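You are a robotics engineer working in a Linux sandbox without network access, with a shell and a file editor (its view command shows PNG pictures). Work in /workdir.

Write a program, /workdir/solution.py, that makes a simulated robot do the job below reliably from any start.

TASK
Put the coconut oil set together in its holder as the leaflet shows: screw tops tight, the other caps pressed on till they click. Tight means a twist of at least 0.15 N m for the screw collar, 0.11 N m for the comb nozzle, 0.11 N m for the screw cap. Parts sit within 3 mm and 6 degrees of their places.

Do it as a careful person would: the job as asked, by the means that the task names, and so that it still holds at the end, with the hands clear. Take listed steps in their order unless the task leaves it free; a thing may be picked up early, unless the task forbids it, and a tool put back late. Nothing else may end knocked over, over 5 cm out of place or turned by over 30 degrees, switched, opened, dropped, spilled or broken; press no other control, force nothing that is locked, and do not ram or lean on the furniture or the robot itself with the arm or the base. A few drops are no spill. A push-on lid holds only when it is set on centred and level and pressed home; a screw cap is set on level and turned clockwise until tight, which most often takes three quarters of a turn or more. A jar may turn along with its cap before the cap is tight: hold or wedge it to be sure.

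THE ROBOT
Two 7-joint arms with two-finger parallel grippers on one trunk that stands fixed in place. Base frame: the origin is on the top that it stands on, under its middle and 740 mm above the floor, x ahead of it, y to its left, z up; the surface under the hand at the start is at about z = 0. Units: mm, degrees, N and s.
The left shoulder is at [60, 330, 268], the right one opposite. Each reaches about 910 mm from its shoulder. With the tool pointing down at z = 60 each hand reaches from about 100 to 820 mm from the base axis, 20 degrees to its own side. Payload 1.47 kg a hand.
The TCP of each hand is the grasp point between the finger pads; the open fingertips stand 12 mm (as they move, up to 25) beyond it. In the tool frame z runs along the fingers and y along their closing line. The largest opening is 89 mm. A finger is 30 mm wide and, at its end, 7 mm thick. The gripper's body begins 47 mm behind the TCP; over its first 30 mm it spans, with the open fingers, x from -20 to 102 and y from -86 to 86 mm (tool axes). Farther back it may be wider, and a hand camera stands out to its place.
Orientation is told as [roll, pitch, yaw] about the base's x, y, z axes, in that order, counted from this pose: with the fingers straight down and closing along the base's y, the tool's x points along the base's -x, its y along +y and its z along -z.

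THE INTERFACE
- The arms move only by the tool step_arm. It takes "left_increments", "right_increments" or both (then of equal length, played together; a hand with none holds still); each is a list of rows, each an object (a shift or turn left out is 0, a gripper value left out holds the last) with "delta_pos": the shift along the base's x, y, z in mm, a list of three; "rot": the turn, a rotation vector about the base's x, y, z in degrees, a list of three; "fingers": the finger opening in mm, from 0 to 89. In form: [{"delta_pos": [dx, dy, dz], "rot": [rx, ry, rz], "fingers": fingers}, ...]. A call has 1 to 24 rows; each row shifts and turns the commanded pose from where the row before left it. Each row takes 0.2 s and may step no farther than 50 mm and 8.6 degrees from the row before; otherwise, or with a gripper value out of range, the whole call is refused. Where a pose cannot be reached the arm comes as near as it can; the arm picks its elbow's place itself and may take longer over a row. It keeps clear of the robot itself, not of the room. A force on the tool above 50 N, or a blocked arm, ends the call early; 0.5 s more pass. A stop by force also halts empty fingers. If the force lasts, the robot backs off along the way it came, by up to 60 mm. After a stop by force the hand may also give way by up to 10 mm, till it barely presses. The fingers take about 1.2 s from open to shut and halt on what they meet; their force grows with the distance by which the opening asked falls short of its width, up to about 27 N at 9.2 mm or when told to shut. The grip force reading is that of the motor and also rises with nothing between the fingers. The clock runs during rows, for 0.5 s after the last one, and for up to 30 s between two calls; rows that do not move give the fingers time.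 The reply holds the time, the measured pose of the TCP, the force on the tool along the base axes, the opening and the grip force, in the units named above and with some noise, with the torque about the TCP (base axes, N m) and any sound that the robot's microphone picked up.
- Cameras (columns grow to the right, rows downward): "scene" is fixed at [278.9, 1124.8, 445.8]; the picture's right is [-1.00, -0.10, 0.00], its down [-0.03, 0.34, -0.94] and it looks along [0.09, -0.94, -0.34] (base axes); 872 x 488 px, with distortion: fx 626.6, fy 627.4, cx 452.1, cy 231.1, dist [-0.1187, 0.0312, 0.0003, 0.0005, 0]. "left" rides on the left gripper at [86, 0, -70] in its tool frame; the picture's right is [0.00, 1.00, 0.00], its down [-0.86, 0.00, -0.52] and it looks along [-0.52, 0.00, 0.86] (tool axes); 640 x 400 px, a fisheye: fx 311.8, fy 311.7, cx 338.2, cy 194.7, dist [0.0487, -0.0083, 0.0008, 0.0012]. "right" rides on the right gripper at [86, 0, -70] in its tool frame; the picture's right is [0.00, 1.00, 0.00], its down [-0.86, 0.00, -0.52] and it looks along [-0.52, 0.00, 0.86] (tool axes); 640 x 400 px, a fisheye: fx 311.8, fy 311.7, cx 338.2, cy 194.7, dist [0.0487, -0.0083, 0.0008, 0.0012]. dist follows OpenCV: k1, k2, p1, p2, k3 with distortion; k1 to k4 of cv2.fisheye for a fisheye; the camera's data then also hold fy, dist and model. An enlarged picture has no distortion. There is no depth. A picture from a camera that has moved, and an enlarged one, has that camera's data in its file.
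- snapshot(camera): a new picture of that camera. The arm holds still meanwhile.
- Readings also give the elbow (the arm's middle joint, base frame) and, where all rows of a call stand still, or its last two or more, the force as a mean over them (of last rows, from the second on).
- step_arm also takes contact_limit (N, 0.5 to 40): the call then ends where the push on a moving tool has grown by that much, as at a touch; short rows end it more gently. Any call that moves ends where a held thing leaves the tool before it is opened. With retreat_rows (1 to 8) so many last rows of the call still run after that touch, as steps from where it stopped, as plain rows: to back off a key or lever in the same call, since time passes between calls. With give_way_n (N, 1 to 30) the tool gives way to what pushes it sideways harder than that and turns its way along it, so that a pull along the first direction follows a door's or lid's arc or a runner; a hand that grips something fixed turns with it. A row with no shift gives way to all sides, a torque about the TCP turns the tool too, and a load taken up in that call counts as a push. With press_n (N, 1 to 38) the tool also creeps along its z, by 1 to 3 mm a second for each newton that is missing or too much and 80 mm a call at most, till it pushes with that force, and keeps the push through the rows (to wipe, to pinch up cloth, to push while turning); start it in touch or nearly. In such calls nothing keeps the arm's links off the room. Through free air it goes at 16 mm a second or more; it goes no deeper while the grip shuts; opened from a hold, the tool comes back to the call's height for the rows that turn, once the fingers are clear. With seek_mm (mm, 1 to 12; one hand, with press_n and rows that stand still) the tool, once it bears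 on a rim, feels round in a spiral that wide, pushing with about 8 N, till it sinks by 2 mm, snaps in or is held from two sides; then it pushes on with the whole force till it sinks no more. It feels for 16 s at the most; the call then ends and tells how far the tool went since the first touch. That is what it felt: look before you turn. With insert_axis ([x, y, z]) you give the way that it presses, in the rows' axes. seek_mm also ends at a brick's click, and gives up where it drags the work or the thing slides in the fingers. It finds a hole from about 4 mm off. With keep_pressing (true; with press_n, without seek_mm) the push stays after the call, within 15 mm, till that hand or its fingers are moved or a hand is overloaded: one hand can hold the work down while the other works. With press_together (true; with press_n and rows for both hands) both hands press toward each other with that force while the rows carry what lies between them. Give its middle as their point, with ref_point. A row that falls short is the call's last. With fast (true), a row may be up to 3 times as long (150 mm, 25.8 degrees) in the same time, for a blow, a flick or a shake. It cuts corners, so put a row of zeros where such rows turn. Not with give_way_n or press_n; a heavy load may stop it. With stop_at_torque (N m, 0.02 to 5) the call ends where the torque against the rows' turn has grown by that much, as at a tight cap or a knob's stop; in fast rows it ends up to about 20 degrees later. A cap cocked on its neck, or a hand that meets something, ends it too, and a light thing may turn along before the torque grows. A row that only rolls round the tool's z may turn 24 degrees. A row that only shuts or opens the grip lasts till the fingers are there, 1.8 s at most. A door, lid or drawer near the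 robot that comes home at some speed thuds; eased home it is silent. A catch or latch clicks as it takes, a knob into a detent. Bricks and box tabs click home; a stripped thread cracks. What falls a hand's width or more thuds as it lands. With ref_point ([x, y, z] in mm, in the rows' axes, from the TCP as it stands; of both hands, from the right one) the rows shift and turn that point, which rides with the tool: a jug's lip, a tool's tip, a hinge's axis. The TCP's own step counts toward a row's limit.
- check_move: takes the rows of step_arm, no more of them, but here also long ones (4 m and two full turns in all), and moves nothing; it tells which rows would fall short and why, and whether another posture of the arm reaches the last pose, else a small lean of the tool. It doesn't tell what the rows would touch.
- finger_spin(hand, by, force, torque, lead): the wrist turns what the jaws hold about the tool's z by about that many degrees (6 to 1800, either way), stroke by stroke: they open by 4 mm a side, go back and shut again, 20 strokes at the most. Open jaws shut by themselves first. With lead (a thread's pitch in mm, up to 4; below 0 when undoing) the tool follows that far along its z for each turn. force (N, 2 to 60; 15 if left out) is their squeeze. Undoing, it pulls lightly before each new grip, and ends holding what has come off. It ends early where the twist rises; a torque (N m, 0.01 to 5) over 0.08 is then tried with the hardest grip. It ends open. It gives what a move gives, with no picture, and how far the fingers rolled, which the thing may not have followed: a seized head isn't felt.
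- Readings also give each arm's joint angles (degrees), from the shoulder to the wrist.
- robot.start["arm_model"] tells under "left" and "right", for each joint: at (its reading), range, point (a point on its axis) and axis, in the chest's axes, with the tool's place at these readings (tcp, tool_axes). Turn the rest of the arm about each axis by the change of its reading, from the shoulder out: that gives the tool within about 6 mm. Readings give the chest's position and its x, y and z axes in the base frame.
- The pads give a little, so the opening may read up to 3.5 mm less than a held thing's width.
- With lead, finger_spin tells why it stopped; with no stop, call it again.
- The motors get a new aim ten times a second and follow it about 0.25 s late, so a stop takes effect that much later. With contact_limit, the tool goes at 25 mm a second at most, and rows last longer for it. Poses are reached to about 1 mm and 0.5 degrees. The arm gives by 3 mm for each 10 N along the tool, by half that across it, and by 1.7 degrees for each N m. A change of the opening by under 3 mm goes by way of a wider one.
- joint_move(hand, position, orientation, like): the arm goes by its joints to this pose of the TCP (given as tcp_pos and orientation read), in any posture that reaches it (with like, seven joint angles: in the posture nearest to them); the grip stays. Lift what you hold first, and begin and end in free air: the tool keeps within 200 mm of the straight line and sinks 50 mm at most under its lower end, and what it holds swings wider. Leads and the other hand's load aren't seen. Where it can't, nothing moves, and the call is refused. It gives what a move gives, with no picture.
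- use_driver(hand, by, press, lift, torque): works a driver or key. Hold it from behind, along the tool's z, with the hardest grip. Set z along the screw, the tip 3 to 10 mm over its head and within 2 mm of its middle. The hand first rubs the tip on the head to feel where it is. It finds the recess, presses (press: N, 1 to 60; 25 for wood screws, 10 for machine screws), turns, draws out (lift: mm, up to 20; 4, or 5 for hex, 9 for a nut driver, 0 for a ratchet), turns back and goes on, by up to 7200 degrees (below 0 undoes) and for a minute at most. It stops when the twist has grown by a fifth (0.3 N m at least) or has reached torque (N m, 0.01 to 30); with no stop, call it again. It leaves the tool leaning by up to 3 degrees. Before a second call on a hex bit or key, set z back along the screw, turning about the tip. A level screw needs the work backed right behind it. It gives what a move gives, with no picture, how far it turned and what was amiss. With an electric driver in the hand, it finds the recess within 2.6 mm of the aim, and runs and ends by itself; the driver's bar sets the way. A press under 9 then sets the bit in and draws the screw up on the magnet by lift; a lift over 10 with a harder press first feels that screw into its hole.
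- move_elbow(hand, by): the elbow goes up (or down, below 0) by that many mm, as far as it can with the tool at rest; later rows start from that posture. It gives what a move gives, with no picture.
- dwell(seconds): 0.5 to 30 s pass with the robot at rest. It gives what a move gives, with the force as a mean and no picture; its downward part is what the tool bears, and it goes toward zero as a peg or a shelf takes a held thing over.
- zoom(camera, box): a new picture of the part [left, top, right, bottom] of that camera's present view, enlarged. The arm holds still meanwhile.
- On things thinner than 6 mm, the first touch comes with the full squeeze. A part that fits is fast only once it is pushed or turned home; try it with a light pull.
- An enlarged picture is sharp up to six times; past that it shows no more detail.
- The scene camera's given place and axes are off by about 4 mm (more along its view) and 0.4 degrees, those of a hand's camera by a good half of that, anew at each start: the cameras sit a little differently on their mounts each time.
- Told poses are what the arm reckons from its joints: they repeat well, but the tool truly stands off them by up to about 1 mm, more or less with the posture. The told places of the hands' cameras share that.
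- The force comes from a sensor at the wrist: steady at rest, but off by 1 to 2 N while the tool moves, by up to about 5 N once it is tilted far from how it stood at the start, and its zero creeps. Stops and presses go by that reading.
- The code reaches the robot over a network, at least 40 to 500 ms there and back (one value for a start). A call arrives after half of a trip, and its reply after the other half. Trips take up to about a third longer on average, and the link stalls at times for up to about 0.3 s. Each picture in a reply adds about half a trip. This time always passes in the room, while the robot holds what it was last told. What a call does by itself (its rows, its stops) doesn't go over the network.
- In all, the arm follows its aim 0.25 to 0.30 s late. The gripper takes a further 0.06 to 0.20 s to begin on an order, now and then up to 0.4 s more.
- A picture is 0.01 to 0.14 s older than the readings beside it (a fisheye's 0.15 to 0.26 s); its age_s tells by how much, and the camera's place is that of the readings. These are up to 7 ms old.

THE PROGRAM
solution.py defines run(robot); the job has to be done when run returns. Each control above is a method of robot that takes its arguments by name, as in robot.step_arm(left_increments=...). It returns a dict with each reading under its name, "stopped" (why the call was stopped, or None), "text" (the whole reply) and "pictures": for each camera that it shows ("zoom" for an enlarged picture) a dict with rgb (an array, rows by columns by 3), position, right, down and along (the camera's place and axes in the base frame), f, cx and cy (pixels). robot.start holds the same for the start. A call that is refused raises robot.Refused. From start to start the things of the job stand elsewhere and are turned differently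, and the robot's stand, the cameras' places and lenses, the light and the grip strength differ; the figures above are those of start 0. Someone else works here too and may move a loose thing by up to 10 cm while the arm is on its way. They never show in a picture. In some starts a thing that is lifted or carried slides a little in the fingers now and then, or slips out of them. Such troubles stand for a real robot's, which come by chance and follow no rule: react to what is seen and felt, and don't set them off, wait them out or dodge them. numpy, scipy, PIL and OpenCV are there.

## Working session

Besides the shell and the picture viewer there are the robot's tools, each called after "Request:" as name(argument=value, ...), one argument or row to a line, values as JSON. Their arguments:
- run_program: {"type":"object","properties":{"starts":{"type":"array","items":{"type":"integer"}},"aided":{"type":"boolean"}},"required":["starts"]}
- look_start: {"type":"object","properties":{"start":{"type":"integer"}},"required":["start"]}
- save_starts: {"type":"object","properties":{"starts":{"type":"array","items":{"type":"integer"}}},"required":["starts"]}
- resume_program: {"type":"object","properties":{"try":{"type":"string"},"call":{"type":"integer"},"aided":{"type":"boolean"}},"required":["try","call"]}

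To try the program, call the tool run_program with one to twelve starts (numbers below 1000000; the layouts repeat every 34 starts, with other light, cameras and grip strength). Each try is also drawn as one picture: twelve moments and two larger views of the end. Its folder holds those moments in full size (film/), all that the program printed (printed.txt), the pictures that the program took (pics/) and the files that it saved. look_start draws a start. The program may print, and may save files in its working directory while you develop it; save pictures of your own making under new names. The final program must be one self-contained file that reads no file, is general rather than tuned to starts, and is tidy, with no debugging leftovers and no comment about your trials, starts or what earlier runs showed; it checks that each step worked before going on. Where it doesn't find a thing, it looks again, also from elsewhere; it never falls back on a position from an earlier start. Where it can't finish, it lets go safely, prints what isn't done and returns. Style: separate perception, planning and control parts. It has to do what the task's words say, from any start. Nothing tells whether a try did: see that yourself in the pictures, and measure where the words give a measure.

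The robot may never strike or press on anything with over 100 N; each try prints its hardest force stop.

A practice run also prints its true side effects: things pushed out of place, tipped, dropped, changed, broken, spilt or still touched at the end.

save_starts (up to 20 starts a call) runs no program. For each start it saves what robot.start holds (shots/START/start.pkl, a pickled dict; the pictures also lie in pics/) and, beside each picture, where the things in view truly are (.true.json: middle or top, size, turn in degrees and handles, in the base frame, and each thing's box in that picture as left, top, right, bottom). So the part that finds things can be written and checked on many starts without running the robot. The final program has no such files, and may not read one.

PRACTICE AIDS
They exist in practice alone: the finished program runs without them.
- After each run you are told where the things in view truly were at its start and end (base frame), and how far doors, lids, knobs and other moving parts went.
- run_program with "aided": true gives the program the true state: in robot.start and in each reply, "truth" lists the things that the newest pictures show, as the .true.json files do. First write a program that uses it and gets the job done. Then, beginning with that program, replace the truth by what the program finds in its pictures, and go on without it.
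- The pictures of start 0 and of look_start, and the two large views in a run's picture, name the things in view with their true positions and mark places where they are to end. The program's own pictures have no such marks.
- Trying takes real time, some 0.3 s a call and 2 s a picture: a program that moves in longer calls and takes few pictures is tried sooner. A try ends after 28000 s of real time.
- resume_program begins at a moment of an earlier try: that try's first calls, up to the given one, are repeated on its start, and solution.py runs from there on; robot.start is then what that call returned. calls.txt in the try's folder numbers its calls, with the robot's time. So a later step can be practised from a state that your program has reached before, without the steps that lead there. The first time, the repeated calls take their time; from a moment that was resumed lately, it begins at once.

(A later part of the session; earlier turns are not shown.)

```bash
cd /workdir && cat src/54_plans.py
```

```text
SWINGS = (0, -30, 30, -60, 60)
SPARE_OPENING = 14.0
ROLL_LIMIT = 152.0
TRAVEL_HEIGHT = 122.0
SLIDE_ROOM = 22.0
HOVER = {"roller": 22.0, "nozzle": 20.0}
LEANS = (0, -15, 15, -30, 30, 45, -45, 60, 70)
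RAISING_LEANS = (55, 62, 48, -42, -32)
GOOD_SCORE = 3.0


class Move(NamedTuple):
    """A way to a tool pose: from a height at which the arm may travel to a hover, and on in a straight line."""

    hand: str
    high: Pose
    hover: Pose
    goal: Pose
    postures: np.ndarray
    score: float


class Leg(NamedTuple):
    """How a part is picked up, and where it is then set down on the table unless it goes to its seat."""

    name: str
    pick: Move
    spot: np.ndarray | None
    score: float


def other_hand(hand):
    return HANDS[1 - HANDS.index(hand)]


def regrip_opening(name):
    return 50.0 if name == "nozzle" else PARTS[name].width + 10


def fitting_leans(name):
    return LEANS[:1] if PARTS[name].how == "screw" else LEANS[:5]


def ways_to_pick(pose):
    """The leans, each with how shy the grasp is, for moving a part elsewhere; the plainest come first."""
    if is_upright(pose):
        return [(lean, shy) for shy in (0, 1) for lean in LEANS]
    flat = [(lean, shy) for shy in (0, 1, -1) for lean in LEANS[:5]]
    return [(lean, 0) for lean in RAISING_LEANS] + flat * is_lying(pose)


def grips(name, opening):
    return -4.0 < opening - PARTS[name].width < 2.0


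def bearing(pose):
    """How a part is turned on the table."""
    return heading(pose.R[:, 2]) if is_lying(pose) else pose.yaw


def clear_of_comb(comb, most):
    """How far back, at `most`, the fingers should turn so as not to shut on a comb that is turned by `comb` against them."""
    angles = np.arange(0, most + 1, 3.0)
    askew = np.abs(wrap(angles - comb, 180))
    return angles[np.argmax(np.where(askew < 26, angles - 2 * askew, -100))]


def lowest(name, pose):
    return (pose @ SHAPES[name].corners)[:, 2].min()


def grasp(name, pose, facing, lean, shy=0):
    """The tool pose that grips a part, reckoned from the fingertips' lower corner.

    A `shy` grasp takes less of a standing part, and takes a lying one nearer to its top (1) or its foot (-1).
    """
    part, height = PARTS[name], SHAPES[name].height
    tool = Pose.tool((0, 0, 0), facing, lean)
    side = -np.sign(lean) or 1.0
    if is_lying(pose):
        along = part.waist + shy * (height / 4.5 if name in POCKETS else 6)
        if abs(lean) > 30:
            cos, sin = level(abs(lean))[:2]
            along = np.clip(2 * FINGER_HALF_WIDTH * cos + 1, along, along + (part.width / 2 - 1) * cos / sin)
        corner = pose @ (0, 0, along)
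        corner[2] = max(1.0, corner[2] - 14)
    else:
        corner = pose @ (0, 0, part.reach if is_upright(pose) else height - 3)
        corner += shy * (side * level(facing) * 9 * (1 - abs(lean) / 90) + UP * np.clip(part.waist - part.reach - 8, 0, 5))
    corner += side * level(facing) * FINGER_HALF_WIDTH * max(0.0, 1 - abs(lean) / 45)
    return tool.shifted(corner - tool @ (side * FINGER_HALF_WIDTH, 0, fingertip(part.width)))


def centred(name, grip):
    """A part's pose in the tool frame once the fingers have pushed it to their middle and turned it square."""
    if name in POCKETS:
        side = max((sign * grip.R[:, k] for k in (0, 1) for sign in (-1, 1)), key=lambda axis: axis[1])
        grip = grip.turned(np.degrees(np.cross(side, (0, 1, 0))), grip @ (0, 0, PARTS[name].waist))
    return grip.shifted([0, -(grip @ (0, 0, PARTS[name].waist))[1], 0])


def facings(name, pose, lean):
    """The headings that the camera may have in a grasp; a lying part is gripped so that it can be raised."""
    if is_lying(pose):
        return bearing(pose) + np.array([180 * (lean > 0)] if lean else [0, 180])
    if name == "nozzle":
        return pose.yaw + np.add.outer([0, 180], [0, -13, 13, -26, 26]).ravel()
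    return pose.yaw + np.arange(0, 360, 90 if name in POCKETS else 15)


def load_balls(name, grip):
    """Balls (x, y, z, radius) that fill a held part, in the tool frame."""
    corners = SHAPES[name].corners
    radius = np.hypot(corners[:, 0], corners[:, 1]).max()
    heights = np.linspace(radius / 2, SHAPES[name].height - radius / 2, 5)
    return np.c_[grip @ np.outer(heights, UP), np.full(5, radius)]


def lowest_finger_point(tool, opening):
    return (tool @ [(x, 0, fingertip(opening)) for x in (-FINGER_HALF_WIDTH, FINGER_HALF_WIDTH)])[:, 2].min()


def between(a, b):
    return Pose((a.p + b.p) / 2, a.R)


def best_of(options):
    return max(filter(None, options), key=lambda option: option.score, default=None)


def first_good(options):
    """The first option that is good enough, or else the best."""
    poor = []
    for option in filter(None, options):
        if option.score > GOOD_SCORE:
            return option
        poor.append(option)
    return best_of(poor)


class Planner:
    """Chooses hands, grasps and postures. The hand that is not at work waits in one of its resting postures."""

    def __init__(self, world, chains):
        self.world, self.chains = world, chains
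        self.stand = stand_solids([chain.shoulder for chain in chains.values()])
        self.rests = {hand: self._rests(hand) for hand in HANDS}
        self.failures = []

    def body(self, hand, opening, skip=(), load=None, others=(), travelling=False):
        """The arm among its obstacles; of the other arm, only the column and shoulder count unless `others` are given."""
        shoulder = self.chains[other_hand(hand)].shoulder
        others = [Capsule(shoulder * [1, 1, 0], shoulder, 52, COLUMN_GAP), *(others or [Capsule(shoulder, shoulder + 60 * UP, 52, SELF_GAP)])]
        solids = self.world.solids(skip) + self.stand + others + [self.world.blanket()] * travelling
        return Body(self.chains[hand], solids, opening, load)

    def _rests(self, hand):
        """Postures with the hand high up round its own shoulder, each with the arm's solids."""
        chain, rests = self.chains[hand], []
        body = Body(chain, self.world.table.walls() + self.stand + [Wall(-UP, -290.0)], FULL_OPENING)
        for azimuth in range(30, -150, -20):
            a = chain.sense * azimuth
            found = body.follow([[Pose.tool(chain.shoulder + reach * level(a) + UP * rise, a)]
                                 for reach, rise in ((230, 170), (410, 110))])
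            found = [q[0] for _, gap, _, q in found if gap > 25]
            if rests and not found:
                break
            rests += found
        return [(q, chain.solids(q, FULL_OPENING)) for q in rests]

    def room(self, hand, postures, solids):
        """How far these postures of an arm stay from the solids."""
        return Body(self.chains[hand], [], FULL_OPENING).gap_to(np.atleast_2d(postures), solids).min()

    def rests_for(self, hand, postures, now, way=None):
        """The other arm's resting postures that leave room for these postures, and best for the way there too."""
        way = postures if way is None else way
        rated = [(0.1 * np.abs(q - now)[:4].sum() - min(self.room(hand, way, solids), 60), q)
                 for q, solids in self.rests[other_hand(hand)] if self.room(hand, postures, solids) > 0]
        return [q for _, q in sorted(rated, key=lambda entry: entry[0])]

    def _distrust(self, hand, goal):
        """How much it speaks against a move that one like it has failed before."""
        return sum(4.0 + 9.0 * (np.linalg.norm(turn_vector(goal.R @ failed.goal.R.T)) < 25) for failed in self.failures
                   if failed.hand == hand and np.linalg.norm((goal.p - failed.goal.p)[:2]) < 25)

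    def _best(self, hand, body, hovers, goals, rise, bonus=0.0):
        """The best of the ways to these goals; `rise` is how far over its goal a way has to begin."""
        options = body.follow([[hover, between(hover, goal), goal] for hover, goal in zip(hovers, goals)], SWINGS)
        distrust = np.array([self._distrust(hand, goal) for goal in goals])
        bonus = bonus - distrust
        options = sorted((option for option in options if distrust[option[2]] < 25), key=lambda option: -option[0] - bonus[option[2]])
        asides = [np.zeros(3)] + [80 * level(a) for a in range(0, 360, 45)]
        moves = []
        for score, _, i, postures in options[:10]:
            if moves and best_of(moves).score > score + bonus[i] - 3:
                break
            hover, goal = hovers[i], goals[i]
            highs = [hover.shifted(aside + UP * max(goal.p[2] + rise - hover.p[2], 0)) for aside in asides]
            ups = body.follow([[between(hover, high), high] for high in highs], start=postures[0])
            if ups:
                up_score, _, k, up = max(ups, key=lambda option: min(option[0], score) - 8 * (option[2] > 0))
                postures = np.vstack([up[::-1], postures])
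                room = max(self.room(hand, postures, solids) for _, solids in self.rests[other_hand(hand)])
                if room > 4:
                    moves.append(Move(hand, highs[k], hover, goal, postures, min(score, up_score + 5, room - 15) + bonus[i]))
        return best_of(moves)

    def pick(self, hand, name, pose, lean=0.0, shy=0):
        """The best way to take hold of a part, or None."""
        opening = PARTS[name].width + SPARE_OPENING
        goals = [grasp(name, pose, facing, lean, shy) for facing in facings(name, pose, lean)]
        depth = (pose @ SHAPES[name].corners)[:, 2].max() + 20 - lowest_finger_point(goals[0], opening)
        if name == "pump" and is_upright(pose):
            hovers = [goal.shifted(UP * 66) for goal in goals]
        else:
            hovers = [goal.shifted(-goal.R[:, 2] * depth) for goal in goals]
        body = self.body(hand, opening, [name] + self.world.in_line_with(pose.p))
        askew = np.abs(wrap(facings(name, pose, lean) - pose.yaw, 180)) if name == "nozzle" and is_upright(pose) else 0
        return self._best(hand, body, hovers, goals, TRAVEL_HEIGHT - lowest(name, pose), -0.1 * askew - 2 * abs(shy))

    def put(self, hand, name, grip, places, clear, skip=(), bonus=0.0):
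        """The best way to bring a held part down into one of these poses from above the height `clear`, or None."""
        goals = [place @ grip.inverse() for place in places]
        low = lowest(name, places[0])
        body = self.body(hand, PARTS[name].width + SPARE_OPENING, [name, *skip])
        hovers = [goal.shifted(UP * (clear - low)) for goal in goals]
        return self._best(hand, body, hovers, goals, max(TRAVEL_HEIGHT, clear + SLIDE_ROOM) - low, bonus)

    def fit(self, hand, name, grip):
        """The best way to bring a held part down to its seat, or None."""
        seat = self.world.seat(name)
        stack = [other for other in self.world.in_line_with(seat.p) if other != name]
        clear = self.world.top(stack + ["holder"]) + HOVER.get(name, 14.0)
        places = [Pose.upright(seat.p, seat.yaw + yaw) for yaw in range(0, 360, 90 if name in POCKETS else 15)]
        if PARTS[name].how != "screw":
            return self.put(hand, name, grip, places, clear, stack)
        moves = [self.put(hand, name, grip, places[k:k + 6], clear, stack) for k in range(0, len(places), 6)]
        return best_of(self._wound_back(move, name) for move in moves if move)

    def set_down(self, hand, name, grip, spot):
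        """The best way to stand a held part on the table, or else to lay it there so that a new grip can raise it."""
        attitude, lay = np.eye(3), grip.R[2, 2] > -0.3
        if lay:
            under = np.cross(grip.R[1], UP)
            under *= np.sign(under @ grip.R[2])
            attitude = turn([0, LYING_TILTS.get(name, (90,))[0], 0]) @ turn(UP * -heading(under))
        places = [Pose(spot, turn(UP * yaw) @ attitude) for yaw in range(0, 360, 30)]
        fingers = lowest_finger_point(places[0] @ grip.inverse(), PARTS[name].width)
        lift = max(-lowest(name, places[0]), 1.0 - fingers)
        places = [place.shifted(UP * lift) for place in places]
        bonus = np.array([-20.0 * (lay and not self.pick(hand, name, place, RAISING_LEANS[0])) for place in places])
        return self.put(hand, name, grip, places, lift + 35, bonus=bonus)

    def regrip(self, name):
        """The best way to take hold of a part that is on its seat, or None."""
        pose = self.world.places[name]
        return first_good(best_of(self.pick(hand, name, pose, lean) for hand in HANDS) for lean in fitting_leans(name))

    def leg(self, name):
        """The next leg of a part's way to its seat, or None."""
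        pose = self.world.places[name]
        fits = functools.cache(lambda hand, lean: self.fit(hand, name, grasp(name, Pose(), 0, lean).inverse()))
        picks = functools.cache(lambda hand, lean, shy: self.pick(hand, name, pose, lean, shy))

        def direct(hand, lean):
            pick = is_upright(pose) and fits(hand, lean) and picks(hand, lean, 0)
            return Leg(name, pick, None, min(fits(hand, lean).score, pick.score)) if pick else None

        def options():
            for lean in fitting_leans(name):
                yield best_of(direct(hand, lean) for hand in HANDS)
                fit = best_of(fits(hand, lean) for hand in HANDS)
                if fit and name != "pump" and not (direct(fit.hand, lean) and direct(fit.hand, lean).score == fit.score):
                    relay = first_good(self._relay(name, best_of(picks(hand, *way) for hand in HANDS), fit.hand, lean)
                                       for way in ways_to_pick(pose))
                    yield relay and relay._replace(score=min(relay.score, fit.score) - 0.5)

        if name == "pump" and is_lying(pose):
            return (first_good(self._raised(name, picks(hand, lean, 0)) for lean in RAISING_LEANS for hand in HANDS)
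                    or self._aside(name, [way for way in ways_to_pick(pose) if abs(way[0]) < 20]))
        return first_good(options())

    def clearing(self, name):
        """A leg that takes a loose neighbour out of the way of a part, or None."""
        places = self.world.places
        apart = {other: np.linalg.norm(pose.p - places[name] @ SHAPES[name].middle) for other, pose in places.items()
                 if other in PARTS and other not in (name, "pump") and not self.world.is_over_its_seat(other)}
        legs = (self._aside(other, ways_to_pick(places[other])) for other in sorted(apart, key=apart.get) if apart[other] < 120)
        return next(filter(None, legs), None)

    def _aside(self, name, ways):
        """A leg to any free spot."""
        pose = self.world.places[name]
        pick = first_good(best_of(self.pick(hand, name, pose, *way) for hand in HANDS) for way in ways)
        return pick and Leg(name, pick, self.free_spots(pose.p, pick.hand)[0], pick.score)

    def _raised(self, name, pick):
        """A leg straight to the seat, for a lying part that cannot stand on the table."""
        fit = pick and self.fit(pick.hand, name, pick.goal.inverse() @ self.world.places[name])
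        return fit and Leg(name, pick, None, min(pick.score, fit.score))

    def _relay(self, name, pick, next_hand, next_lean):
        """A leg to a free spot from which the hand that can fit the part can pick it up."""
        pose = self.world.places[name]
        for spot in self.free_spots(pose.p, pick.hand, next_hand)[:6] if pick else ():
            put = self.set_down(pick.hand, name, pick.goal.inverse() @ pose, spot)
            again = put and self.pick(next_hand, name, Pose(spot), next_lean)
            if again and min(put.score, again.score) > GOOD_SCORE:
                return Leg(name, pick, spot, pick.score)
        return None

    def free_spots(self, near, *hands):
        """Clear places on the table that suit these hands, the best first."""
        cells = self.world.table.cells[::12, ::12].reshape(-1, 3)
        solids = self.world.solids() + self.stand
        room = np.min([solid.distance(cells + UP * z) for solid in solids for z in (10, 90)], 0)
        room = np.minimum(room, self.world.table.margin(cells) - 40)
        offsets = [(cells - self.chains[hand].shoulder)[:, :2] for hand in hands]
        strain = sum(np.abs(np.linalg.norm(v, axis=1) - 420) + 10 * np.maximum(np.abs(heading(v)) - INWARD_LIMIT, 0) for v in offsets)
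        cost = strain / len(hands) + 0.1 * np.linalg.norm(cells - near, axis=1) - 2 * np.minimum(room, 130)
        return [cells[i] for i in np.argsort(cost) if room[i] > 50]

    def roll_range(self, hand, name, q, others=()):
        """How far the wrist can turn clockwise, and how far back, with the fingers open for a new grip."""
        chain = self.chains[hand]
        body = self.body(hand, regrip_opening(name), self.world.in_line_with(chain.pose(q).p) + [name], others=others)
        sign = -np.sign(chain.forward(q)[3][0, 6, 2])
        ranges = []
        for direction in (sign, -sign):
            rolls = np.arange(0, ROLL_LIMIT - direction * q[6], 6.0)
            free = body.gap(q + np.outer(direction * rolls, np.eye(7)[6])) > 4 if len(rolls) else []
            ranges.append(6.0 * max(np.cumprod(free).sum() - 1, 0))
        return ranges

    def _wound_back(self, move, name):
        """The same move with the wrist turned back as far as it can, to leave room for screwing."""
        ahead, back = np.min([self.roll_range(move.hand, name, q) for q in move.postures[[0, 2, -1]]], 0)
        spare = max(back - 12, 0)
        high, hover, goal = (pose.turned(UP * spare, pose.p) for pose in (move.high, move.hover, move.goal))
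        roll = np.eye(7)[6] * np.sign(self.chains[move.hand].forward(move.postures[0])[3][0, 6, 2])
        postures = np.vstack([move.postures + spare * roll, move.postures[-1] - np.outer(np.linspace(-back, ahead, 7), roll)])
        return Move(move.hand, high, hover, goal, postures, move.score + 0.1 * min(ahead + back - 200, 40))
```

```bash
cd /workdir && cat src/60_control.py src/62_eye.py src/64_crew.py src/66_scout.py
```

```text
# ======================================================================================
# Control
# ======================================================================================

class Link:
    """The robot, with its newest readings and a count of the clicks that it has heard."""

    def __init__(self, robot):
        self.robot, self.state, self.clicks = robot, robot.start, 0

    def call(self, name, **arguments):
        try:
            reply = getattr(self.robot, name)(**arguments)
        except self.robot.Refused as refusal:
            raise Refusal(f"{name} was refused: {refusal}") from None
        if "left_tcp_pos" in reply:
            self.state = reply
        self.clicks += any(sound in str(reply.get("heard")) for sound in ("snap", "click"))
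        return reply


class Arm:
    """One arm's motions."""

    def __init__(self, link, name):
        self.link, self.name = link, name
        chest = Pose(link.state["chest position"], np.transpose(link.state["chest axes"]))
        self.chain = Chain(link.state["arm_model"][name], chest)
        self.aim = self.pose

    def reading(self, key):
        return np.array(self.link.state[f"{self.name}_{key}"], float)

    @property
    def pose(self):
        return Pose.from_reading(self.reading("tcp_pos"), self.reading("orientation"))

    @property
    def q(self):
        return self.reading("joint angles")

    @property
    def opening(self):
        return float(self.reading("opening"))

    @property
    def twist(self):
        return float(self.reading("wrist_torque")[2])

    def play(self, rows, **options):
        """Plays the rows; returns the last reply."""
        for first in range(0, len(rows), 24):
            reply = self.link.call("step_arm", **{f"{self.name}_increments": rows[first:first + 24]}, **options)
            for row in rows[first:first + 24]:
                self.aim = Pose(self.aim.p + row.get("delta_pos", 0), turn(row.get("rot", (0, 0, 0))) @ self.aim.R)
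            if reply["stopped"] or options.keys() & {"press_n", "give_way_n", "ref_point"}:
                self.aim = self.pose
            if reply["stopped"]:
                break
        return reply

    def rows_to(self, *poses, step=30.0, start=None):
        """The rows that lead through these poses."""
        rows = []
        for a, b in itertools.pairwise((start or self.aim, *poses)):
            shift, rotation = b.p - a.p, turn_vector(b.R @ a.R.T)
            count = int(np.ceil(max(np.linalg.norm(shift) / step, np.linalg.norm(rotation) / 8, 0.001)))
            rows += [{"delta_pos": (shift / count).tolist(), "rot": (rotation / count).tolist()}] * count
        return rows

    def line(self, *poses, step=30.0, **options):
        """Straight moves that must not be stopped; they end at rest."""
        if self.play(self.rows_to(*poses, step=step) + [{}], **options)["stopped"]:
            raise Blocked(f"the {self.name} hand was stopped on its way")
        if np.linalg.norm(self.pose.p - poses[-1].p) > 6:
            raise Blocked(f"the {self.name} hand fell short of its aim")

    def roll(self, angle, step=24.0, pitch=0.0, **options):
        """Turns the tool clockwise, as seen from above, and follows a thread of this pitch."""
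        count = int(np.ceil(abs(angle) / step))
        return self.play([{"rot": [0, 0, -angle / count], "delta_pos": [0, 0, -pitch * angle / count / 360]}] * count, **options)

    def bear(self, pose, force):
        """Aims so far past the pose, at the height that it has now, that the tool pushes straight down with this force."""
        shift, rotation = self.chain.give(self.q, UP * force)
        return self.play(self.rows_to(Pose(np.r_[pose.p[:2], self.pose.p[2]] - shift, turn(-rotation) @ pose.R), step=2.5))

    def fingers(self, opening):
        return self.play([{"fingers": float(np.clip(opening, 0, FULL_OPENING))}])

    def joints(self, goal):
        """A joint move in hops short enough to be played as they are."""
        start = self.q
        p = self.chain.forward(np.linspace(start, goal, 9))[0]
        if segment_distance(p, p[0], p[-1]).max() > 110 or p[:, 2].min() < min(p[0, 2], p[-1, 2]) - 25:
            self.joints((start + goal) / 2)
            return self.joints(goal)
        position, orientation = self.chain.pose(goal).reading()
        reply = self.link.call("joint_move", hand=self.name, position=position, orientation=orientation,
                               like=np.asarray(goal).tolist())
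        self.aim = self.pose if reply["stopped"] else Pose.from_reading(position, orientation)
        if reply["stopped"]:
            raise Blocked(f"the {self.name} arm was stopped on its way")
        return reply


class Eye:
    """A hand's camera; its true place on the hand is found from the sight of the fingers."""

    def __init__(self, link, arm):
        self.link, self.arm = link, arm
        self.lens = Picture(link.state["pictures"][arm.name])
        self.mount = arm.pose.inverse() @ self.lens.pose
        self.tint = table_tint(self.lens.rgb)
        self.calibrated = False

    def camera(self, tool=None):
        return self.lens.moved((tool or self.arm.pose) @ self.mount)

    def glance(self):
        data = self.link.call("snapshot", camera=self.arm.name)["pictures"][self.arm.name]
        return Picture(data, self.arm.pose @ self.mount)

    def look(self, points, margin=0.0):
        """A close-up of these points and of so many mm round them."""
        points = np.vstack([points + margin * side for side in (*np.eye(3), *-np.eye(3))])
        data = self.link.call("zoom", camera=self.arm.name, box=self.camera().box_round(points))["pictures"]["zoom"]
        return CloseUp(Picture(data, self.arm.pose @ self.mount), self.tint, self.arm.pose, self.arm.opening)

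    def calibrate(self):
        """Needs empty fingers, half open and at rest."""
        view = self.look(self.arm.pose @ cuboid((-12, 20), (-44, 44), (-5, 30)).rings.reshape(-1, 3))
        (fingers, tool), knuckles = view.hand
        fitter = Fitter(fingers, [(view.picture, [knuckles])], tool.R)
        fit = fitter.find(tool, (6, 6, 6, 0, 0, 0), 0.8, (4, 4, 4, 0.15, 0.15, 0.15))
        if fit.support > LEAST_SUPPORT:
            self.mount, self.calibrated = fit.pose.inverse() @ tool @ self.mount, True


class Load(NamedTuple):
    """A part in a hand; `grip` is its pose in the tool frame, which is only roughly known once it is not `firm`."""

    hand: str
    name: str
    grip: Pose
    firm: bool = True


class Crew:
    """Both arms, moved so that they keep clear of each other and of the things."""

    def __init__(self, robot):
        self.link = Link(robot)
        self.arms = {hand: Arm(self.link, hand) for hand in HANDS}
        self.eyes = {hand: Eye(self.link, arm) for hand, arm in self.arms.items()}
        self.stand = stand_solids([arm.chain.shoulder for arm in self.arms.values()])
        pictures = {camera: Picture(data) for camera, data in robot.start["pictures"].items()}
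        self.scene_tint = table_tint(pictures["scene"].rgb)
        self.first_views = [self.view(camera, picture) for camera, picture in pictures.items()]
        self.world = World(Table(self.first_views))
        self.planner = Planner(self.world, {hand: arm.chain for hand, arm in self.arms.items()})
        self.load = None

    def outlines(self, camera, q=None):
        """What of the robot may hide the table from a camera, with that camera's arm at q or where it is."""
        solids, outlines = list(self.stand), []
        for hand, arm in self.arms.items():
            if hand == camera:
                posture = arm.q if q is None else q
                solids += arm.chain.link_solids(posture)
                outlines += outlines_of(hand_covers(arm.pose if q is None else arm.chain.pose(q), arm.opening))
            else:
                solids += arm.chain.solids(arm.q, arm.opening)
        return outlines + [solid.outline() for solid in solids]

    def view(self, camera, picture=None):
        """A wide view from one of the cameras."""
        if camera in HANDS:
            return View(picture or self.eyes[camera].glance(), self.eyes[camera].tint, self.outlines(camera))
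        picture = picture or Picture(self.link.call("snapshot", camera=camera)["pictures"][camera])
        return View(picture, self.scene_tint, self.outlines(camera), trust=0.3)

    def wake(self):
        """Raises both hands above all that may stand on the table, and half shuts them."""
        for arm in self.arms.values():
            rows = arm.rows_to(arm.pose.shifted(UP * max(340 - arm.pose.p[2], 0)))
            arm.play(rows + [{"fingers": HALF_OPEN}, {}, {}])

    def solids(self, hand):
        """An arm as it stands, with its load."""
        arm = self.arms[hand]
        solids = arm.chain.solids(arm.q, arm.opening)
        if self.load and self.load.hand == hand:
            balls = load_balls(self.load.name, arm.pose @ self.load.grip)
            solids.append(Capsule(balls[0, :3], balls[-1, :3], balls[0, 3], SELF_GAP))
        return solids

    def check_load(self):
        """Notes it if the load has left the fingers, or has turned between them."""
        if self.load:
            arm, name = self.arms[self.load.hand], self.load.name
            if arm.opening < 2:
                self.world.lose(name, arm.pose.p)
                self.load = None
                arm.fingers(HALF_OPEN)
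            elif not grips(name, arm.opening):
                self.load = self.load._replace(firm=False)

    def doubt_load(self):
        """Calls for a new grip on the load, unless it is the pump, which cannot be stood on the table."""
        if self.load and self.load.name != "pump":
            self.load = self.load._replace(firm=False)

    def _route(self, hand, goal):
        arm, load = self.arms[hand], self.load if self.load and self.load.hand == hand else None
        body = self.planner.body(hand, arm.opening, load=load and load_balls(load.name, load.grip),
                                 others=self.solids(other_hand(hand)), travelling=True)
        up = load.grip.R[:, 2] if load and is_upright(arm.pose @ load.grip) and is_upright(arm.chain.pose(goal) @ load.grip) else None
        return Router(body, arm.q, goal, up).route()

    def _reach(self, hand, goals):
        """Brings an arm to the first of these postures that it finds a way to; tells whether it did."""
        for goal in goals:
            if np.abs(goal - self.arms[hand].q).max() < 1:
                return True
            route = self.planner.room(hand, goal, self.solids(other_hand(hand))) > 0 and self._route(hand, goal)
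            if route:
                with contextlib.suppress(Refusal):
                    for q in route:
                        self.arms[hand].joints(q)
                    return True
        return False

    def retire(self, hand):
        """Brings an arm to one of its resting postures."""
        other = other_hand(hand)
        return self._reach(hand, self.planner.rests_for(other, self.arms[other].q[None], self.arms[hand].q)[:3])

    def travel(self, hand, postures):
        """Brings an arm to the first of these postures, with the other arm out of the way of them all."""
        postures, other = np.atleast_2d(postures), other_hand(hand)
        for stuck in (False, True):
            if stuck:
                self.retire(hand)
            way = np.vstack([postures, np.linspace(self.arms[hand].q, postures[0], 8)])
            if stuck or self.planner.room(hand, way, self.solids(other)) < 35:
                self._reach(other, self.planner.rests_for(hand, postures, self.arms[other].q, way)[:3])
            if self.planner.room(hand, postures, self.solids(other)) > 0 and self._reach(hand, postures[:1]):
                return
        raise Blocked(f"the {hand} arm finds no way")


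LEAST_SCORE = 0.15
REACH = 800.0


class Scout:
    """Finds things: picks out candidates in wide views, and goes to where close-ups can bear them out."""

    def __init__(self, crew):
        self.crew, self.world = crew, crew.world
        self.viewpoints = None

    def find_leaflet(self, views):
        """The leaflet is large enough to be told from wide views alone; it faces the robot."""
        guesses = [self.world.places["leaflet"]] if "leaflet" in self.world.places else [
            pose for score, pose in Survey(self.world.table, views).candidates("leaflet", [])
            if score > 0.3 and pose.R[:, 1] @ pose.p > 0]
        if guesses:
            fitter = Fitter(SHAPES["leaflet"], [(view.picture, []) for view in views])
            self.world.places["leaflet"] = fitter.find(guesses[0], (16, 16, 0, 0, 0, 5), 4, keep=2).pose
            for view in views:
                view.picture.forget_edges()

    def search(self, names, views=(), near=None, fallen=False, rounds=10):
        """Looks for these things, first round the point `near`, till all are found or the views run out."""
        crew, table = self.crew, self.world.table
        survey = Survey(table, list(views) + [crew.view("scene")])
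        refuted = {name: [] for name in names}
        self.viewpoints = self.viewpoints or list_viewpoints(crew.planner)
        viewpoints, hands = list(self.viewpoints), [hand for hand in HANDS if crew.arms[hand].pose.p[2] > 100]
        for _ in range(rounds):
            for hand in hands:
                if not crew.eyes[hand].calibrated and abs(crew.arms[hand].opening - HALF_OPEN) < 3:
                    crew.eyes[hand].calibrate()
            survey.views += [crew.view(hand) for hand in hands]
            if "leaflet" not in self.world.places:
                self.find_leaflet(survey.views)
            doubtful = [spot for name in names if name not in self.world.places
                        for spot in self._examine(name, survey, refuted[name], fallen)]
            if all(name in self.world.places for name in names):
                break
            hands = self._go_and_see(viewpoints, self._wanted(survey, doubtful, near))
            if not hands:
                break
        return survey

    def _examine(self, name, survey, refuted, fallen):
        """Takes close-ups of a thing's candidates; returns the spots that call for a better view."""
        if name == "pump" and not fallen:
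            return self._examine_block(refuted)
        doubtful = []
        for score, guess in survey.candidates(name, outlines_of(self.world.covers())):
            if score < LEAST_SCORE or sum(np.linalg.norm(guess.p - spot) < 20 for spot, _ in refuted) >= 2:
                continue
            corners = guess @ SHAPES[name].corners
            view = self._close_up(guess.p, corners, SHAPES[name].height / 2 if fallen else 0, refuted)
            pose = view and view.identify(name, guess, self.world.covers(), fallen)
            if pose:
                self.world.places[name] = pose
                return []
            doubtful.append((score, guess.p))
        return doubtful

    def _examine_block(self, refuted):
        """The pump stands in one of the block's holes."""
        if "block" not in self.world.places:
            return []
        block, covers = self.world.places["block"], self.world.covers()
        holes = [block @ hole for hole in BLOCK_HOLES]
        view = self._close_up(block.p + UP * 70, np.vstack([hole @ SHAPES["pump"].corners[-200:] for hole in holes]), 0, refuted)
        if view:
            fit = max((view.track("pump", hole, covers, 6) for hole in holes), key=lambda fit: fit.support)
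            if view.bears_out("pump", fit, covers):
                self.world.places["pump"] = fit.pose
                return []
        return [(0.5, block.p)]

    def _close_up(self, spot, corners, margin, refuted):
        """A close-up from the hand that sees the spot best, unless it has been looked at from there before."""
        table, known = self.world.table, outlines_of(self.world.covers())
        probes = corners[::max(1, len(corners) // 40)]
        cell = tuple(np.clip(((table.pose.inverse() @ spot)[:2] + table.half) / CELL, 0, np.array(table.cells.shape[:2]) - 1).astype(int))

        def quality(hand):
            camera = self.crew.eyes[hand].camera()
            hidden = ndimage.binary_dilation(table.shadow(camera.pose.p, self.crew.outlines(hand) + known, spot[2] + 8), iterations=3)
            seen_before = any(np.linalg.norm(spot - at) < 20 and np.linalg.norm(camera.pose.p - eye) < 50 for at, eye in refuted)
            return 0.0 if hidden[cell] or seen_before else np.percentile(sharpness(camera, probes), 25)

        best, hand = max((quality(hand), hand) for hand in HANDS)
        if best < SHARP_ENOUGH:
            return None
        view = self.crew.eyes[hand].look(corners, 22 + margin)
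        refuted.append((spot, view.picture.pose.p))
        return view

    def _wanted(self, survey, doubtful, near):
        """A coarse map of where another view would help."""
        table, known = self.world.table, outlines_of(self.world.covers())
        cells = table.cells[::COARSE, ::COARSE]
        seen = sum(weight for _, weight in survey.weights(8, known))[::COARSE, ::COARSE]
        reach = np.min([np.linalg.norm((cells - arm.chain.shoulder)[..., :2], axis=2) for arm in self.crew.arms.values()], 0)
        wanted = np.exp(-seen / 0.2) * np.clip((REACH - reach) / 150, 0, 1) * np.clip(table.margin(cells) / 150, 0, 1)
        if near is not None:
            wanted *= 0.1 + 3 * np.exp(-(np.linalg.norm((cells - near)[..., :2], axis=2) / 150) ** 2)
        for score, spot in doubtful:
            distance = np.linalg.norm((cells - spot)[..., :2], axis=2)
            wanted += 25 * score * (distance < 1.1 * COARSE * CELL)
        return wanted

    def _go_and_see(self, viewpoints, wanted):
        """Moves a hand to the best of the viewpoints left; returns a list of the hands that have moved."""
        crew, known = self.crew, outlines_of(self.world.covers())
        for _ in range(4):
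            index = best_viewpoint(viewpoints, self.world.table, wanted, lambda v: crew.eyes[v.hand].camera(v.tool),
                                   lambda v: crew.outlines(v.hand, v.q) + known)
            if index is None:
                break
            viewpoint = viewpoints.pop(index)
            if crew.load and crew.load.hand == viewpoint.hand:
                continue
            try:
                crew.travel(viewpoint.hand, viewpoint.q)
                return [viewpoint.hand]
            except Trouble as trouble:
                print(trouble)
        return []
```

```bash
cd /workdir && cat src/30_camera.py src/32_colours.py src/34_shapes.py src/35_things.py
```

```text
# ======================================================================================
# Perception: pictures
# ======================================================================================

class Picture:
    """An image with its camera's pose and lens."""

    def __init__(self, data, pose=None):
        self.rgb = np.ascontiguousarray(data["rgb"][..., :3])
        self.height, self.width = self.rgb.shape[:2]
        told = Rotation.from_matrix(np.transpose([data["right"], data["down"], data["along"]])).as_matrix()
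        self.pose = pose or Pose(data["position"], told)
        self.focus = np.array([data["f"], data.get("fy", data["f"])])
        self.dist = np.array(data["dist"], float) if data.get("dist") is not None else None
        self.centre = np.array([data["cx"], data["cy"]]) - (0.0 if self.dist is None else 0.5)
        self.fisheye = data.get("model") == "fisheye"
        self.spread_edges = {}

    def moved(self, pose):
        """The same camera somewhere else."""
        other = copy.copy(self)
        other.pose = pose
        return other

    def forget_edges(self):
        self.spread_edges = {}
        for name in ("slopes", "directed_edges"):
            self.__dict__.pop(name, None)

    def project(self, points):
        """Pixels of points; points far outside the lens's field land far outside the image."""
        x, y, z = np.moveaxis((np.asarray(points, float) - self.pose.p) @ self.pose.R, -1, 0)
        off = np.hypot(x, y) + 1e-9
        angle = np.arctan2(off, z)
        if self.fisheye:
            near = np.minimum(angle, 1.4)
            radius = angle * (1 + np.polyval(np.r_[self.dist[3::-1], 0], near ** 2))
        else:
            radius = np.tan(np.minimum(angle, 1.5))
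            if self.dist is not None:
                radius = radius * (1 + np.polyval([self.dist[4], self.dist[1], self.dist[0], 0], np.minimum(radius, 1) ** 2))
        return np.stack([x, y], -1) * (radius / off)[..., None] * self.focus + self.centre

    def rays(self, pixels):
        """Unit directions of pixels."""
        flat = (np.asarray(pixels, float) - self.centre) / self.focus
        radius = np.linalg.norm(flat, axis=-1, keepdims=True) + 1e-9
        angles = np.linspace(0, 1.4 if self.fisheye else 1.3, 1500)
        table = (self.project(self.pose @ np.c_[np.sin(angles), 0 * angles, np.cos(angles)])[:, 0]
                 - self.centre[0]) / self.focus[0]
        angle = np.interp(radius, table, angles)
        return np.concatenate([flat / radius * np.sin(angle), np.cos(angle)], -1) @ self.pose.R.T

    def inside(self, pixels, border=0):
        return ((pixels >= border) & (pixels <= [self.width - 1 - border, self.height - 1 - border])).all(-1)

    def box_round(self, points, most=6.0):
        """The part of the view to enlarge so as to see these points."""
        pixels = self.project(points)
        size = np.array([self.width, self.height], float)
        half = np.maximum((pixels.max(0) - pixels.min(0)) / 2, size / most / 2)
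        middle = (pixels.max(0) + pixels.min(0)) / 2
        low, high = np.clip(middle - half, 0, size - 8), np.clip(middle + half, 8, size)
        return [int(round(v)) for v in (*low, *high)]

    def slopes(self):
        """Colour gradients along the columns and rows, in units of what makes a clear edge."""
        smooth = cv2.GaussianBlur(np.sqrt(self.rgb.astype(np.float32) + 12), (0, 0), 1.0)
        slopes = [cv2.Sobel(smooth, cv2.CV_32F, *order, ksize=1) for order in ((1, 0), (0, 1))]
        grain = np.median(np.linalg.norm(np.dstack(slopes), axis=2))
        return [slope / (0.1 + 2 * grain) for slope in slopes]

    def edges_near(self, pixels, normals, width):
        """How far along its normal each pixel's likeliest edge lies, and how clear that is (0 to 1)."""
        steps = np.arange(-np.ceil(2.5 * width), np.ceil(2.5 * width) + 1)
        tangents = normals[:, ::-1] * [1, -1]
        spots = (pixels[:, None, None] + steps[:, None, None] * normals[:, None, None]
                 + np.array([-2, 0, 2])[:, None] * tangents[:, None, None]).astype(np.float32).reshape(len(pixels), -1, 2)
        dx, dy = (cv2.remap(slope, spots, None, cv2.INTER_LINEAR).reshape(len(pixels), -1, 3, 3).mean(2) for slope in self.slopes)
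        across, along = (np.linalg.norm(dx * v[:, :1, None] + dy * v[:, 1:, None], axis=2) for v in (normals, tangents))
        before, here, after = across[:, :-2], across[:, 1:-1], across[:, 2:]
        clear = np.maximum(here - 2 * along[:, 1:-1], 0) * ((here >= before) & (here > after))
        offsets = steps[1:-1] + 0.5 * (after - before) / np.maximum(2 * here - before - after, 1e-6)
        best = np.argmax(np.sqrt(clear) * np.exp(-(steps[1:-1] / width) ** 2 / 2), 1)[:, None]
        clear, offsets = (np.take_along_axis(v, best, 1)[:, 0] for v in (clear, offsets))
        return np.where(clear > 0, offsets, 0), clear ** 2 / (clear ** 2 + 1)

    def directed_edges(self):
        """The clearness of edges, sorted into eight directions."""
        dx, dy = self.slopes
        xx, yy, xy = (cv2.blur((a * b).sum(2), (3, 3)) for a, b in ((dx, dx), (dy, dy), (dx, dy)))
        power, angle = np.hypot(xx - yy, 2 * xy), np.arctan2(2 * xy, xx - yy)
        clear = power / (power + 4)
        return [clear * np.exp(4 * (np.cos(angle - k * np.pi / 4) - 1)).astype(np.float32) for k in range(8)]

    def edginess(self, pixels, normals, blur):
        """How clear an edge with these normals runs within `blur` pixels of each pixel."""
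        shrink = max(1, int(blur / 2))
        if (shrink, round(blur / shrink)) not in self.spread_edges:
            size = shrink * round(blur / shrink) | 1
            maps = [cv2.dilate(edges, np.ones((size, size)))[::shrink, ::shrink] for edges in self.directed_edges]
            maps = [cv2.GaussianBlur(m, (0, 0), 0.8) - 0.6 * cv2.GaussianBlur(m, (0, 0), 6) for m in maps]
            self.spread_edges[shrink, round(blur / shrink)] = np.pad(maps, ((0, 0), (1, 1), (1, 1)))
        maps = self.spread_edges[shrink, round(blur / shrink)]
        spots = np.clip(pixels / shrink + 1.5, 0, np.array(maps.shape[:0:-1]) - 1).astype(int)
        return maps[np.round(heading(normals) / 22.5).astype(int) % 8, spots[..., 1], spots[..., 0]]


def log_tints(rgb):
    """Blueness, greenness and lightness, on a logarithmic scale."""
    red, green, blue = np.moveaxis(np.log(rgb.astype(np.float32) + 6), -1, 0)
    return np.stack([blue - red, green - (red + blue) / 2, (red + green + blue) / 3], -1)


def tints(rgb):
    return log_tints(cv2.GaussianBlur(rgb.astype(np.float32), (0, 0), 0.8))


def table_tint(rgb):
    """The tint of the table, which is the bluest large area in a wide view."""
    pixels = tints(rgb)[::4, ::4].reshape(-1, 3)
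    pixels = pixels[pixels[:, 2] > np.percentile(pixels[:, 2], 80) - 0.9]
    tint = np.median(pixels[pixels[:, 0] > np.percentile(pixels[:, 0], 92) - 0.1], 0)
    for _ in range(3):
        tint = np.median(pixels[np.abs(pixels[:, 0] - tint[0]) < 0.09], 0)
    return tint


COLOURS = {
    "table": ((-0.13, 0.18), (-0.07, 0.07), (-0.75, 1.0)),
    "pale": ((-0.56, -0.19), (-0.11, 0.08), (-0.45, 1.2)),
    "dark": ((-0.5, -0.05), (-0.1, 0.1), (-3.0, -0.6)),
    "brown": ((-1.2, -0.45), (-0.15, 0.06), (-1.4, -0.3)),
    "blue": ((0.15, 1.2), (-0.15, 0.07), (-1.4, -0.25)),
    "green": ((-0.8, -0.15), (0.22, 0.9), (-1.6, 0.0)),
    "red": ((-2.0, -0.7), (-0.9, -0.2), (-1.5, 0.2)),
    "gold": ((-2.2, -0.6), (0.14, 0.5), (-1.6, 0.4)),
    "orange": ((-1.6, -0.9), (-0.04, 0.15), (-1.0, 0.3)),
    "wood": ((-1.3, -0.65), (0.02, 0.22), (-0.8, 0.6)),
}
COLOUR_EDGES = np.array([0.08, 0.05, 0.2], np.float32)


def likeness(relative_tints, colour):
    """How well tints, less the table's, match a colour: 1 within its ranges, fading to 0 beyond them."""
    low, high = np.array(COLOURS[colour], np.float32).T
    return np.clip(np.minimum(relative_tints - low, high - relative_tints) / COLOUR_EDGES + 0.5, 0, 1).prod(-1)


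# ======================================================================================
# Perception: shapes and their edges
# ======================================================================================

ROUND = 48


def circle(radius, z):
    angles = np.linspace(0, 2 * np.pi, ROUND, endpoint=False)
    return np.c_[radius * np.cos(angles), radius * np.sin(angles), np.full(ROUND, z)]


def rectangle(x, y, z, rounding=0.0):
    """A ring of corners; x and y are (from, to)."""
    corners = []
    for k, (cx, cy) in enumerate(((x[1], y[1]), (x[0], y[1]), (x[0], y[0]), (x[1], y[0]))):
        middle = np.array([cx, cy, z]) - rounding * np.sqrt(2) * level(90 * k + 45)
        corners += [middle + rounding * level(90 * k + a) for a in (np.linspace(0, 90, 5) if rounding else (0,))]
    return np.array(corners)


def lathe(*profile):
    """A convex solid of revolution from (radius, height) pairs, bottom first."""
    return Piece([circle(r, z) for r, z in profile])


def cuboid(x, y, z, creases=True):
    return Piece([rectangle(x, y, height) for height in z], creases)


class Piece:
    """A convex solid spanned by rings of corners, with its edges and the faces beside them."""

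    def __init__(self, rings, creases=True):
        self.rings = rings = np.array(rings, float)
        after = np.roll(rings, -1, 1)
        sides = unit(np.cross(after[1:] - rings[:-1], rings[1:] - after[:-1]))
        ends = [unit(np.cross(rings[k], after[k]).sum(0)) * sign for k, sign in ((0, -1), (-1, 1))]
        faces = np.concatenate([np.broadcast_to(ends[0], rings[:1].shape), sides, np.broadcast_to(ends[1], rings[:1].shape)])
        self.edges = np.concatenate([np.stack([rings, after, faces[:-1], faces[1:]], 2),
                                     np.stack([rings[:-1], rings[1:], np.roll(sides, 1, 1), sides], 2)]).reshape(-1, 4, 3)
        self.sharp = creases & ((self.edges[:, 2] * self.edges[:, 3]).sum(1) < 0.8)
        self.normals = np.vstack([sides.reshape(-1, 3), ends])
        self.offsets = (self.normals * np.vstack([rings[:-1].reshape(-1, 3), rings[0, 0], rings[-1, 0]])).sum(1)
        self.middle = (rings.max((0, 1)) + rings.min((0, 1))) / 2
        self.reach = np.linalg.norm(rings - self.middle, axis=2).max()

    def solid(self, pose, pad):
        """The cylinder or the hull that stands for the piece as an obstacle."""
        corners = self.rings.reshape(-1, 3)
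        low, high = corners.min(0), corners.max(0)
        if self.rings.shape[1] == ROUND:
            return Cylinder(pose, high[0], low[2], high[2], pad)
        if self.rings.shape[1] == 4 and np.ptp(self.rings[..., :2], axis=0).any():
            return Hull(pose @ corners, pad)
        return Box(pose @ Pose([*self.middle[:2], low[2]]), high - low, pad)

    def hides(self, points, eye, grown):
        hidden = segment_distance(self.middle, points, eye) < self.reach + 2 * max(grown, 0)
        outside = points[hidden] @ self.normals.T - self.offsets - grown
        change = (eye - points[hidden]) @ self.normals.T
        crossing = -outside / np.where(np.abs(change) < 1e-9, 1e-9, change)
        enters = np.where(change < 0, crossing, 0).max(1, initial=0)
        hidden[hidden] = enters < np.where(change >= 0, crossing, 1).min(1, initial=1)
        return hidden


class Shape:
    """Convex pieces, and lines that lie on their faces: (corners, the face's normal) each."""

    def __init__(self, pieces, lines=()):
        self.pieces = pieces
        marks = [np.stack(np.broadcast_arrays(corners[:-1], corners[1:], normal, normal), 1) for corners, normal in lines]
        self.edges = np.concatenate([piece.edges for piece in pieces] + marks)
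        self.sharp = np.concatenate([piece.sharp for piece in pieces] + [np.ones(len(m), bool) for m in marks])
        self.corners = np.vstack([piece.rings.reshape(-1, 3) for piece in pieces])
        self.middle = (self.corners.max(0) + self.corners.min(0)) / 2
        self.height = self.corners[:, 2].max()

    def hides(self, pose, points, eye, grown):
        """Which points the shape, at this pose and grown by so much, hides from the eye."""
        back = pose.inverse()
        points, eye = back @ points, back @ eye
        return np.any([piece.hides(points, eye, grown) for piece in self.pieces], 0)

    def outline(self, pose, picture, covers=(), count=300):
        """Points on the edges that the picture should show, and the edges' directions, in the shape's frame."""
        eye = pose.inverse() @ picture.pose.p
        a, b, one, other = np.moveaxis(self.edges, 1, 0)
        sight = unit(eye - a)
        facing = np.stack([(one * sight).sum(1), (other * sight).sum(1)])
        shown = (facing.prod(0) < 0) | (self.sharp & (facing.min(0) > 0.08))
        a, b = a[shown], b[shown]
        lengths = np.r_[0, np.cumsum(np.linalg.norm(np.cross(b - a, sight[shown]), axis=1) / np.linalg.norm(eye - a, axis=1))]
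        at = np.interp((np.arange(8 * count) + 0.5) / (8 * count) * lengths[-1], lengths, np.arange(len(lengths)))
        index = np.minimum(at.astype(int), len(a) - 1)
        points = a[index] + (at - index)[:, None] * (b - a)[index]
        seen = np.flatnonzero(picture.inside(picture.project(pose @ points), 3))
        seen = seen[::max(1, len(seen) // count)]
        seen = seen[~self.hides(Pose(), points[seen], eye, -0.1)]
        for shape, place in covers:
            seen = seen[~shape.hides(place, pose @ points[seen], picture.pose.p, 0.3)]
        return points[seen], unit(b - a)[index[seen]]


def loop(corners, normal=UP):
    return np.vstack([corners, corners[:1]]), np.array(normal, float)


@functools.lru_cache(maxsize=64)
def finger_shape(opening):
    """The fingers' ends as the hand camera sees them, in the tool frame."""
    tip, half, pieces = np.sqrt(55.9 ** 2 - (opening / 2 - 8.5) ** 2) - 30.2, opening / 2, []
    for side in (-1, 1):
        for width, end, layer, chamfer in ((15.7, -2.0, (0.13, 2.2), 2.75), (16.4, -0.73, (2.1, 6.9), 2.75),
                                           (8.3, -12.44, (6.0, 13.87), 0.01)):
            y = sorted(side * (half + v) for v in layer)
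            pieces.append(Piece([rectangle((-x, x), y, tip + z) for x, z in
                                 ((width, -38), (width, end - chamfer), (width - chamfer, end))], creases=False))
    return Shape(pieces)


@functools.lru_cache(maxsize=64)
def knuckle_shape(opening):
    """What else of the gripper hides things from the hand camera, in the tool frame."""
    tip, half = fingertip(opening), opening / 2
    pieces = [cuboid((-21, 21), (-52, 52), (-130, PALM + 1))]
    for side in (-1, 1):
        spans = ((-75, (8, 90)), (tip - 58, (max(half - 16, 4), half + 36)), (tip - 37, (half, half + 20)))
        pieces.append(Piece([rectangle((-17, 18), sorted(side * v for v in y), z) for z, y in spans[::2]]))
    return Shape(pieces)


def hand_covers(tool, opening):
    """The parts of a hand that hide things from its own camera, each with its pose."""
    return [(finger_shape(round(opening, 1)), tool), (knuckle_shape(round(opening, 1)), tool)]


def outlines_of(covers):
    return [pose @ piece.rings.reshape(-1, 3) for shape, pose in covers for piece in shape.pieces]


def bottle_shape(width, shoulder, neck, bore, label):
    half, top, bend = width / 2, shoulder + 14, 3.9
    rings = [(bend * np.sin(a), bend - bend * np.cos(a)) for a in np.linspace(0.2, np.pi / 2, 4)]
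    rings += [(r, shoulder - z) for r, z in rings[::-1]]
    body = Piece([rectangle(*[(bend - r - half, half + r - bend)] * 2, z, r) for r, z in rings])
    reach, low = label
    stripes = [(turn(UP * a) @ [[half + 0.3] * 2, [-reach, reach], [low + z] * 2]).T for a in range(0, 360, 90)
               for z in (0, 2.4, 27.6, 30)]
    return Shape([body, lathe((neck, shoulder - 1), (neck, top))],
                 [loop(circle(bore, top))] + [(ends, unit(ends.sum(0) * [1, 1, 0])) for ends in stripes])


def rounded(radius, height, rounding):
    """The profile of a cylinder whose top edge is rounded."""
    return [(radius, 0)] + [(radius - rounding * (1 - np.cos(a)), height - rounding * (1 - np.sin(a)))
                            for a in np.linspace(0, np.pi / 2, 5)]


def mouth(radius):
    """The rim of the opening in a part's underside."""
    return loop(circle(radius, 0), -UP)


POCKETS = {"brown": (-82.25, 43.55), "white": (0.0, 37.55), "blue": (78.2, 29.55)}
BLOCK_HOLES = (Pose((-26, 0, 8)), Pose((26, 0, 8)))
SHAPES = {
    "leaflet": Shape([Piece([rectangle((-210, 210), (-97, -94), 2), rectangle((-210, 210), (52, 55), 264)], creases=False),
                      Piece([rectangle((-205, 205), (-80, 97), 0), rectangle((-150, 150), (45, 55), 230)], creases=False)]),
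    "block": Shape([cuboid((-50.1, 50.1), (-20, 20), (4, 66)), cuboid((-55.2, 55.2), (-28, 28), (0, 4.5))],
                   [loop(circle(5.7, 66) + hole.p * [1, 0, 0]) for hole in BLOCK_HOLES]),
    "holder": Shape([cuboid((-125, 125), (-40, 40), (0, 32))],
                    [loop(rectangle((x - w / 2, x + w / 2), (-w / 2, w / 2), 32)) for x, w in POCKETS.values()]),
    "brown": bottle_shape(42, 74, 9.35, 7.15, (17, 36.8)),
    "white": bottle_shape(36, 84, 9.35, 7.15, (14.5, 46.8)),
    "blue": bottle_shape(28, 58, 7.35, 5.15, (11.4, 23.8)),
    "pump": Shape([lathe((1.55, 0), (1.55, 33)), lathe((1.55, 32), (4.45, 38), (4.45, 58)), lathe((9.55, 58), (9.55, 59.5)),
                   lathe((6.2, 59), (5.3, 71.5)), lathe((2, 71), (2, 82.4), (1.4, 83))]),
    "roller": Shape([lathe((3.9, 0), (4.75, 0.85), (4.75, 6.5)), lathe((7.42, 6), (7.42, 14.1), (5.0, 16.6)),
                     lathe((5, 15), (4.3, 16.6), (2.5, 18.3), (0.5, 19))]),
    "collar": Shape([lathe((13.1, 0), (13.1, 14.9)), lathe((10.55, 14), (10.55, 19.9), (9.57, 21))],
                    [loop(circle(6.87, 21)), mouth(10.6)]),
    "nozzle": Shape([lathe((13.48, 0), (13.48, 13.9), (5.45, 19.85)), lathe((5.45, 19.8), (4.5, 62)),
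                     lathe((2.8, 61), (2.8, 70.5), (1.85, 72)), cuboid((4, 20.5), (-0.7, 0.7), (24.5, 56), creases=False)],
                    [mouth(10.6)]),
    "cap": Shape([lathe(*rounded(11.7, 29.6, 2.6))], [mouth(8.5)]),
    "tip": Shape([lathe(*rounded(6.42, 15.85, 1.8))], [mouth(3.2)]),
    "button": Shape([lathe(*rounded(7.9, 15.75, 1.1))], [mouth(2.3)]),
    "hood": Shape([lathe(*rounded(13.2, 34.2, 1.15))], [mouth(10.7)]),
}
```

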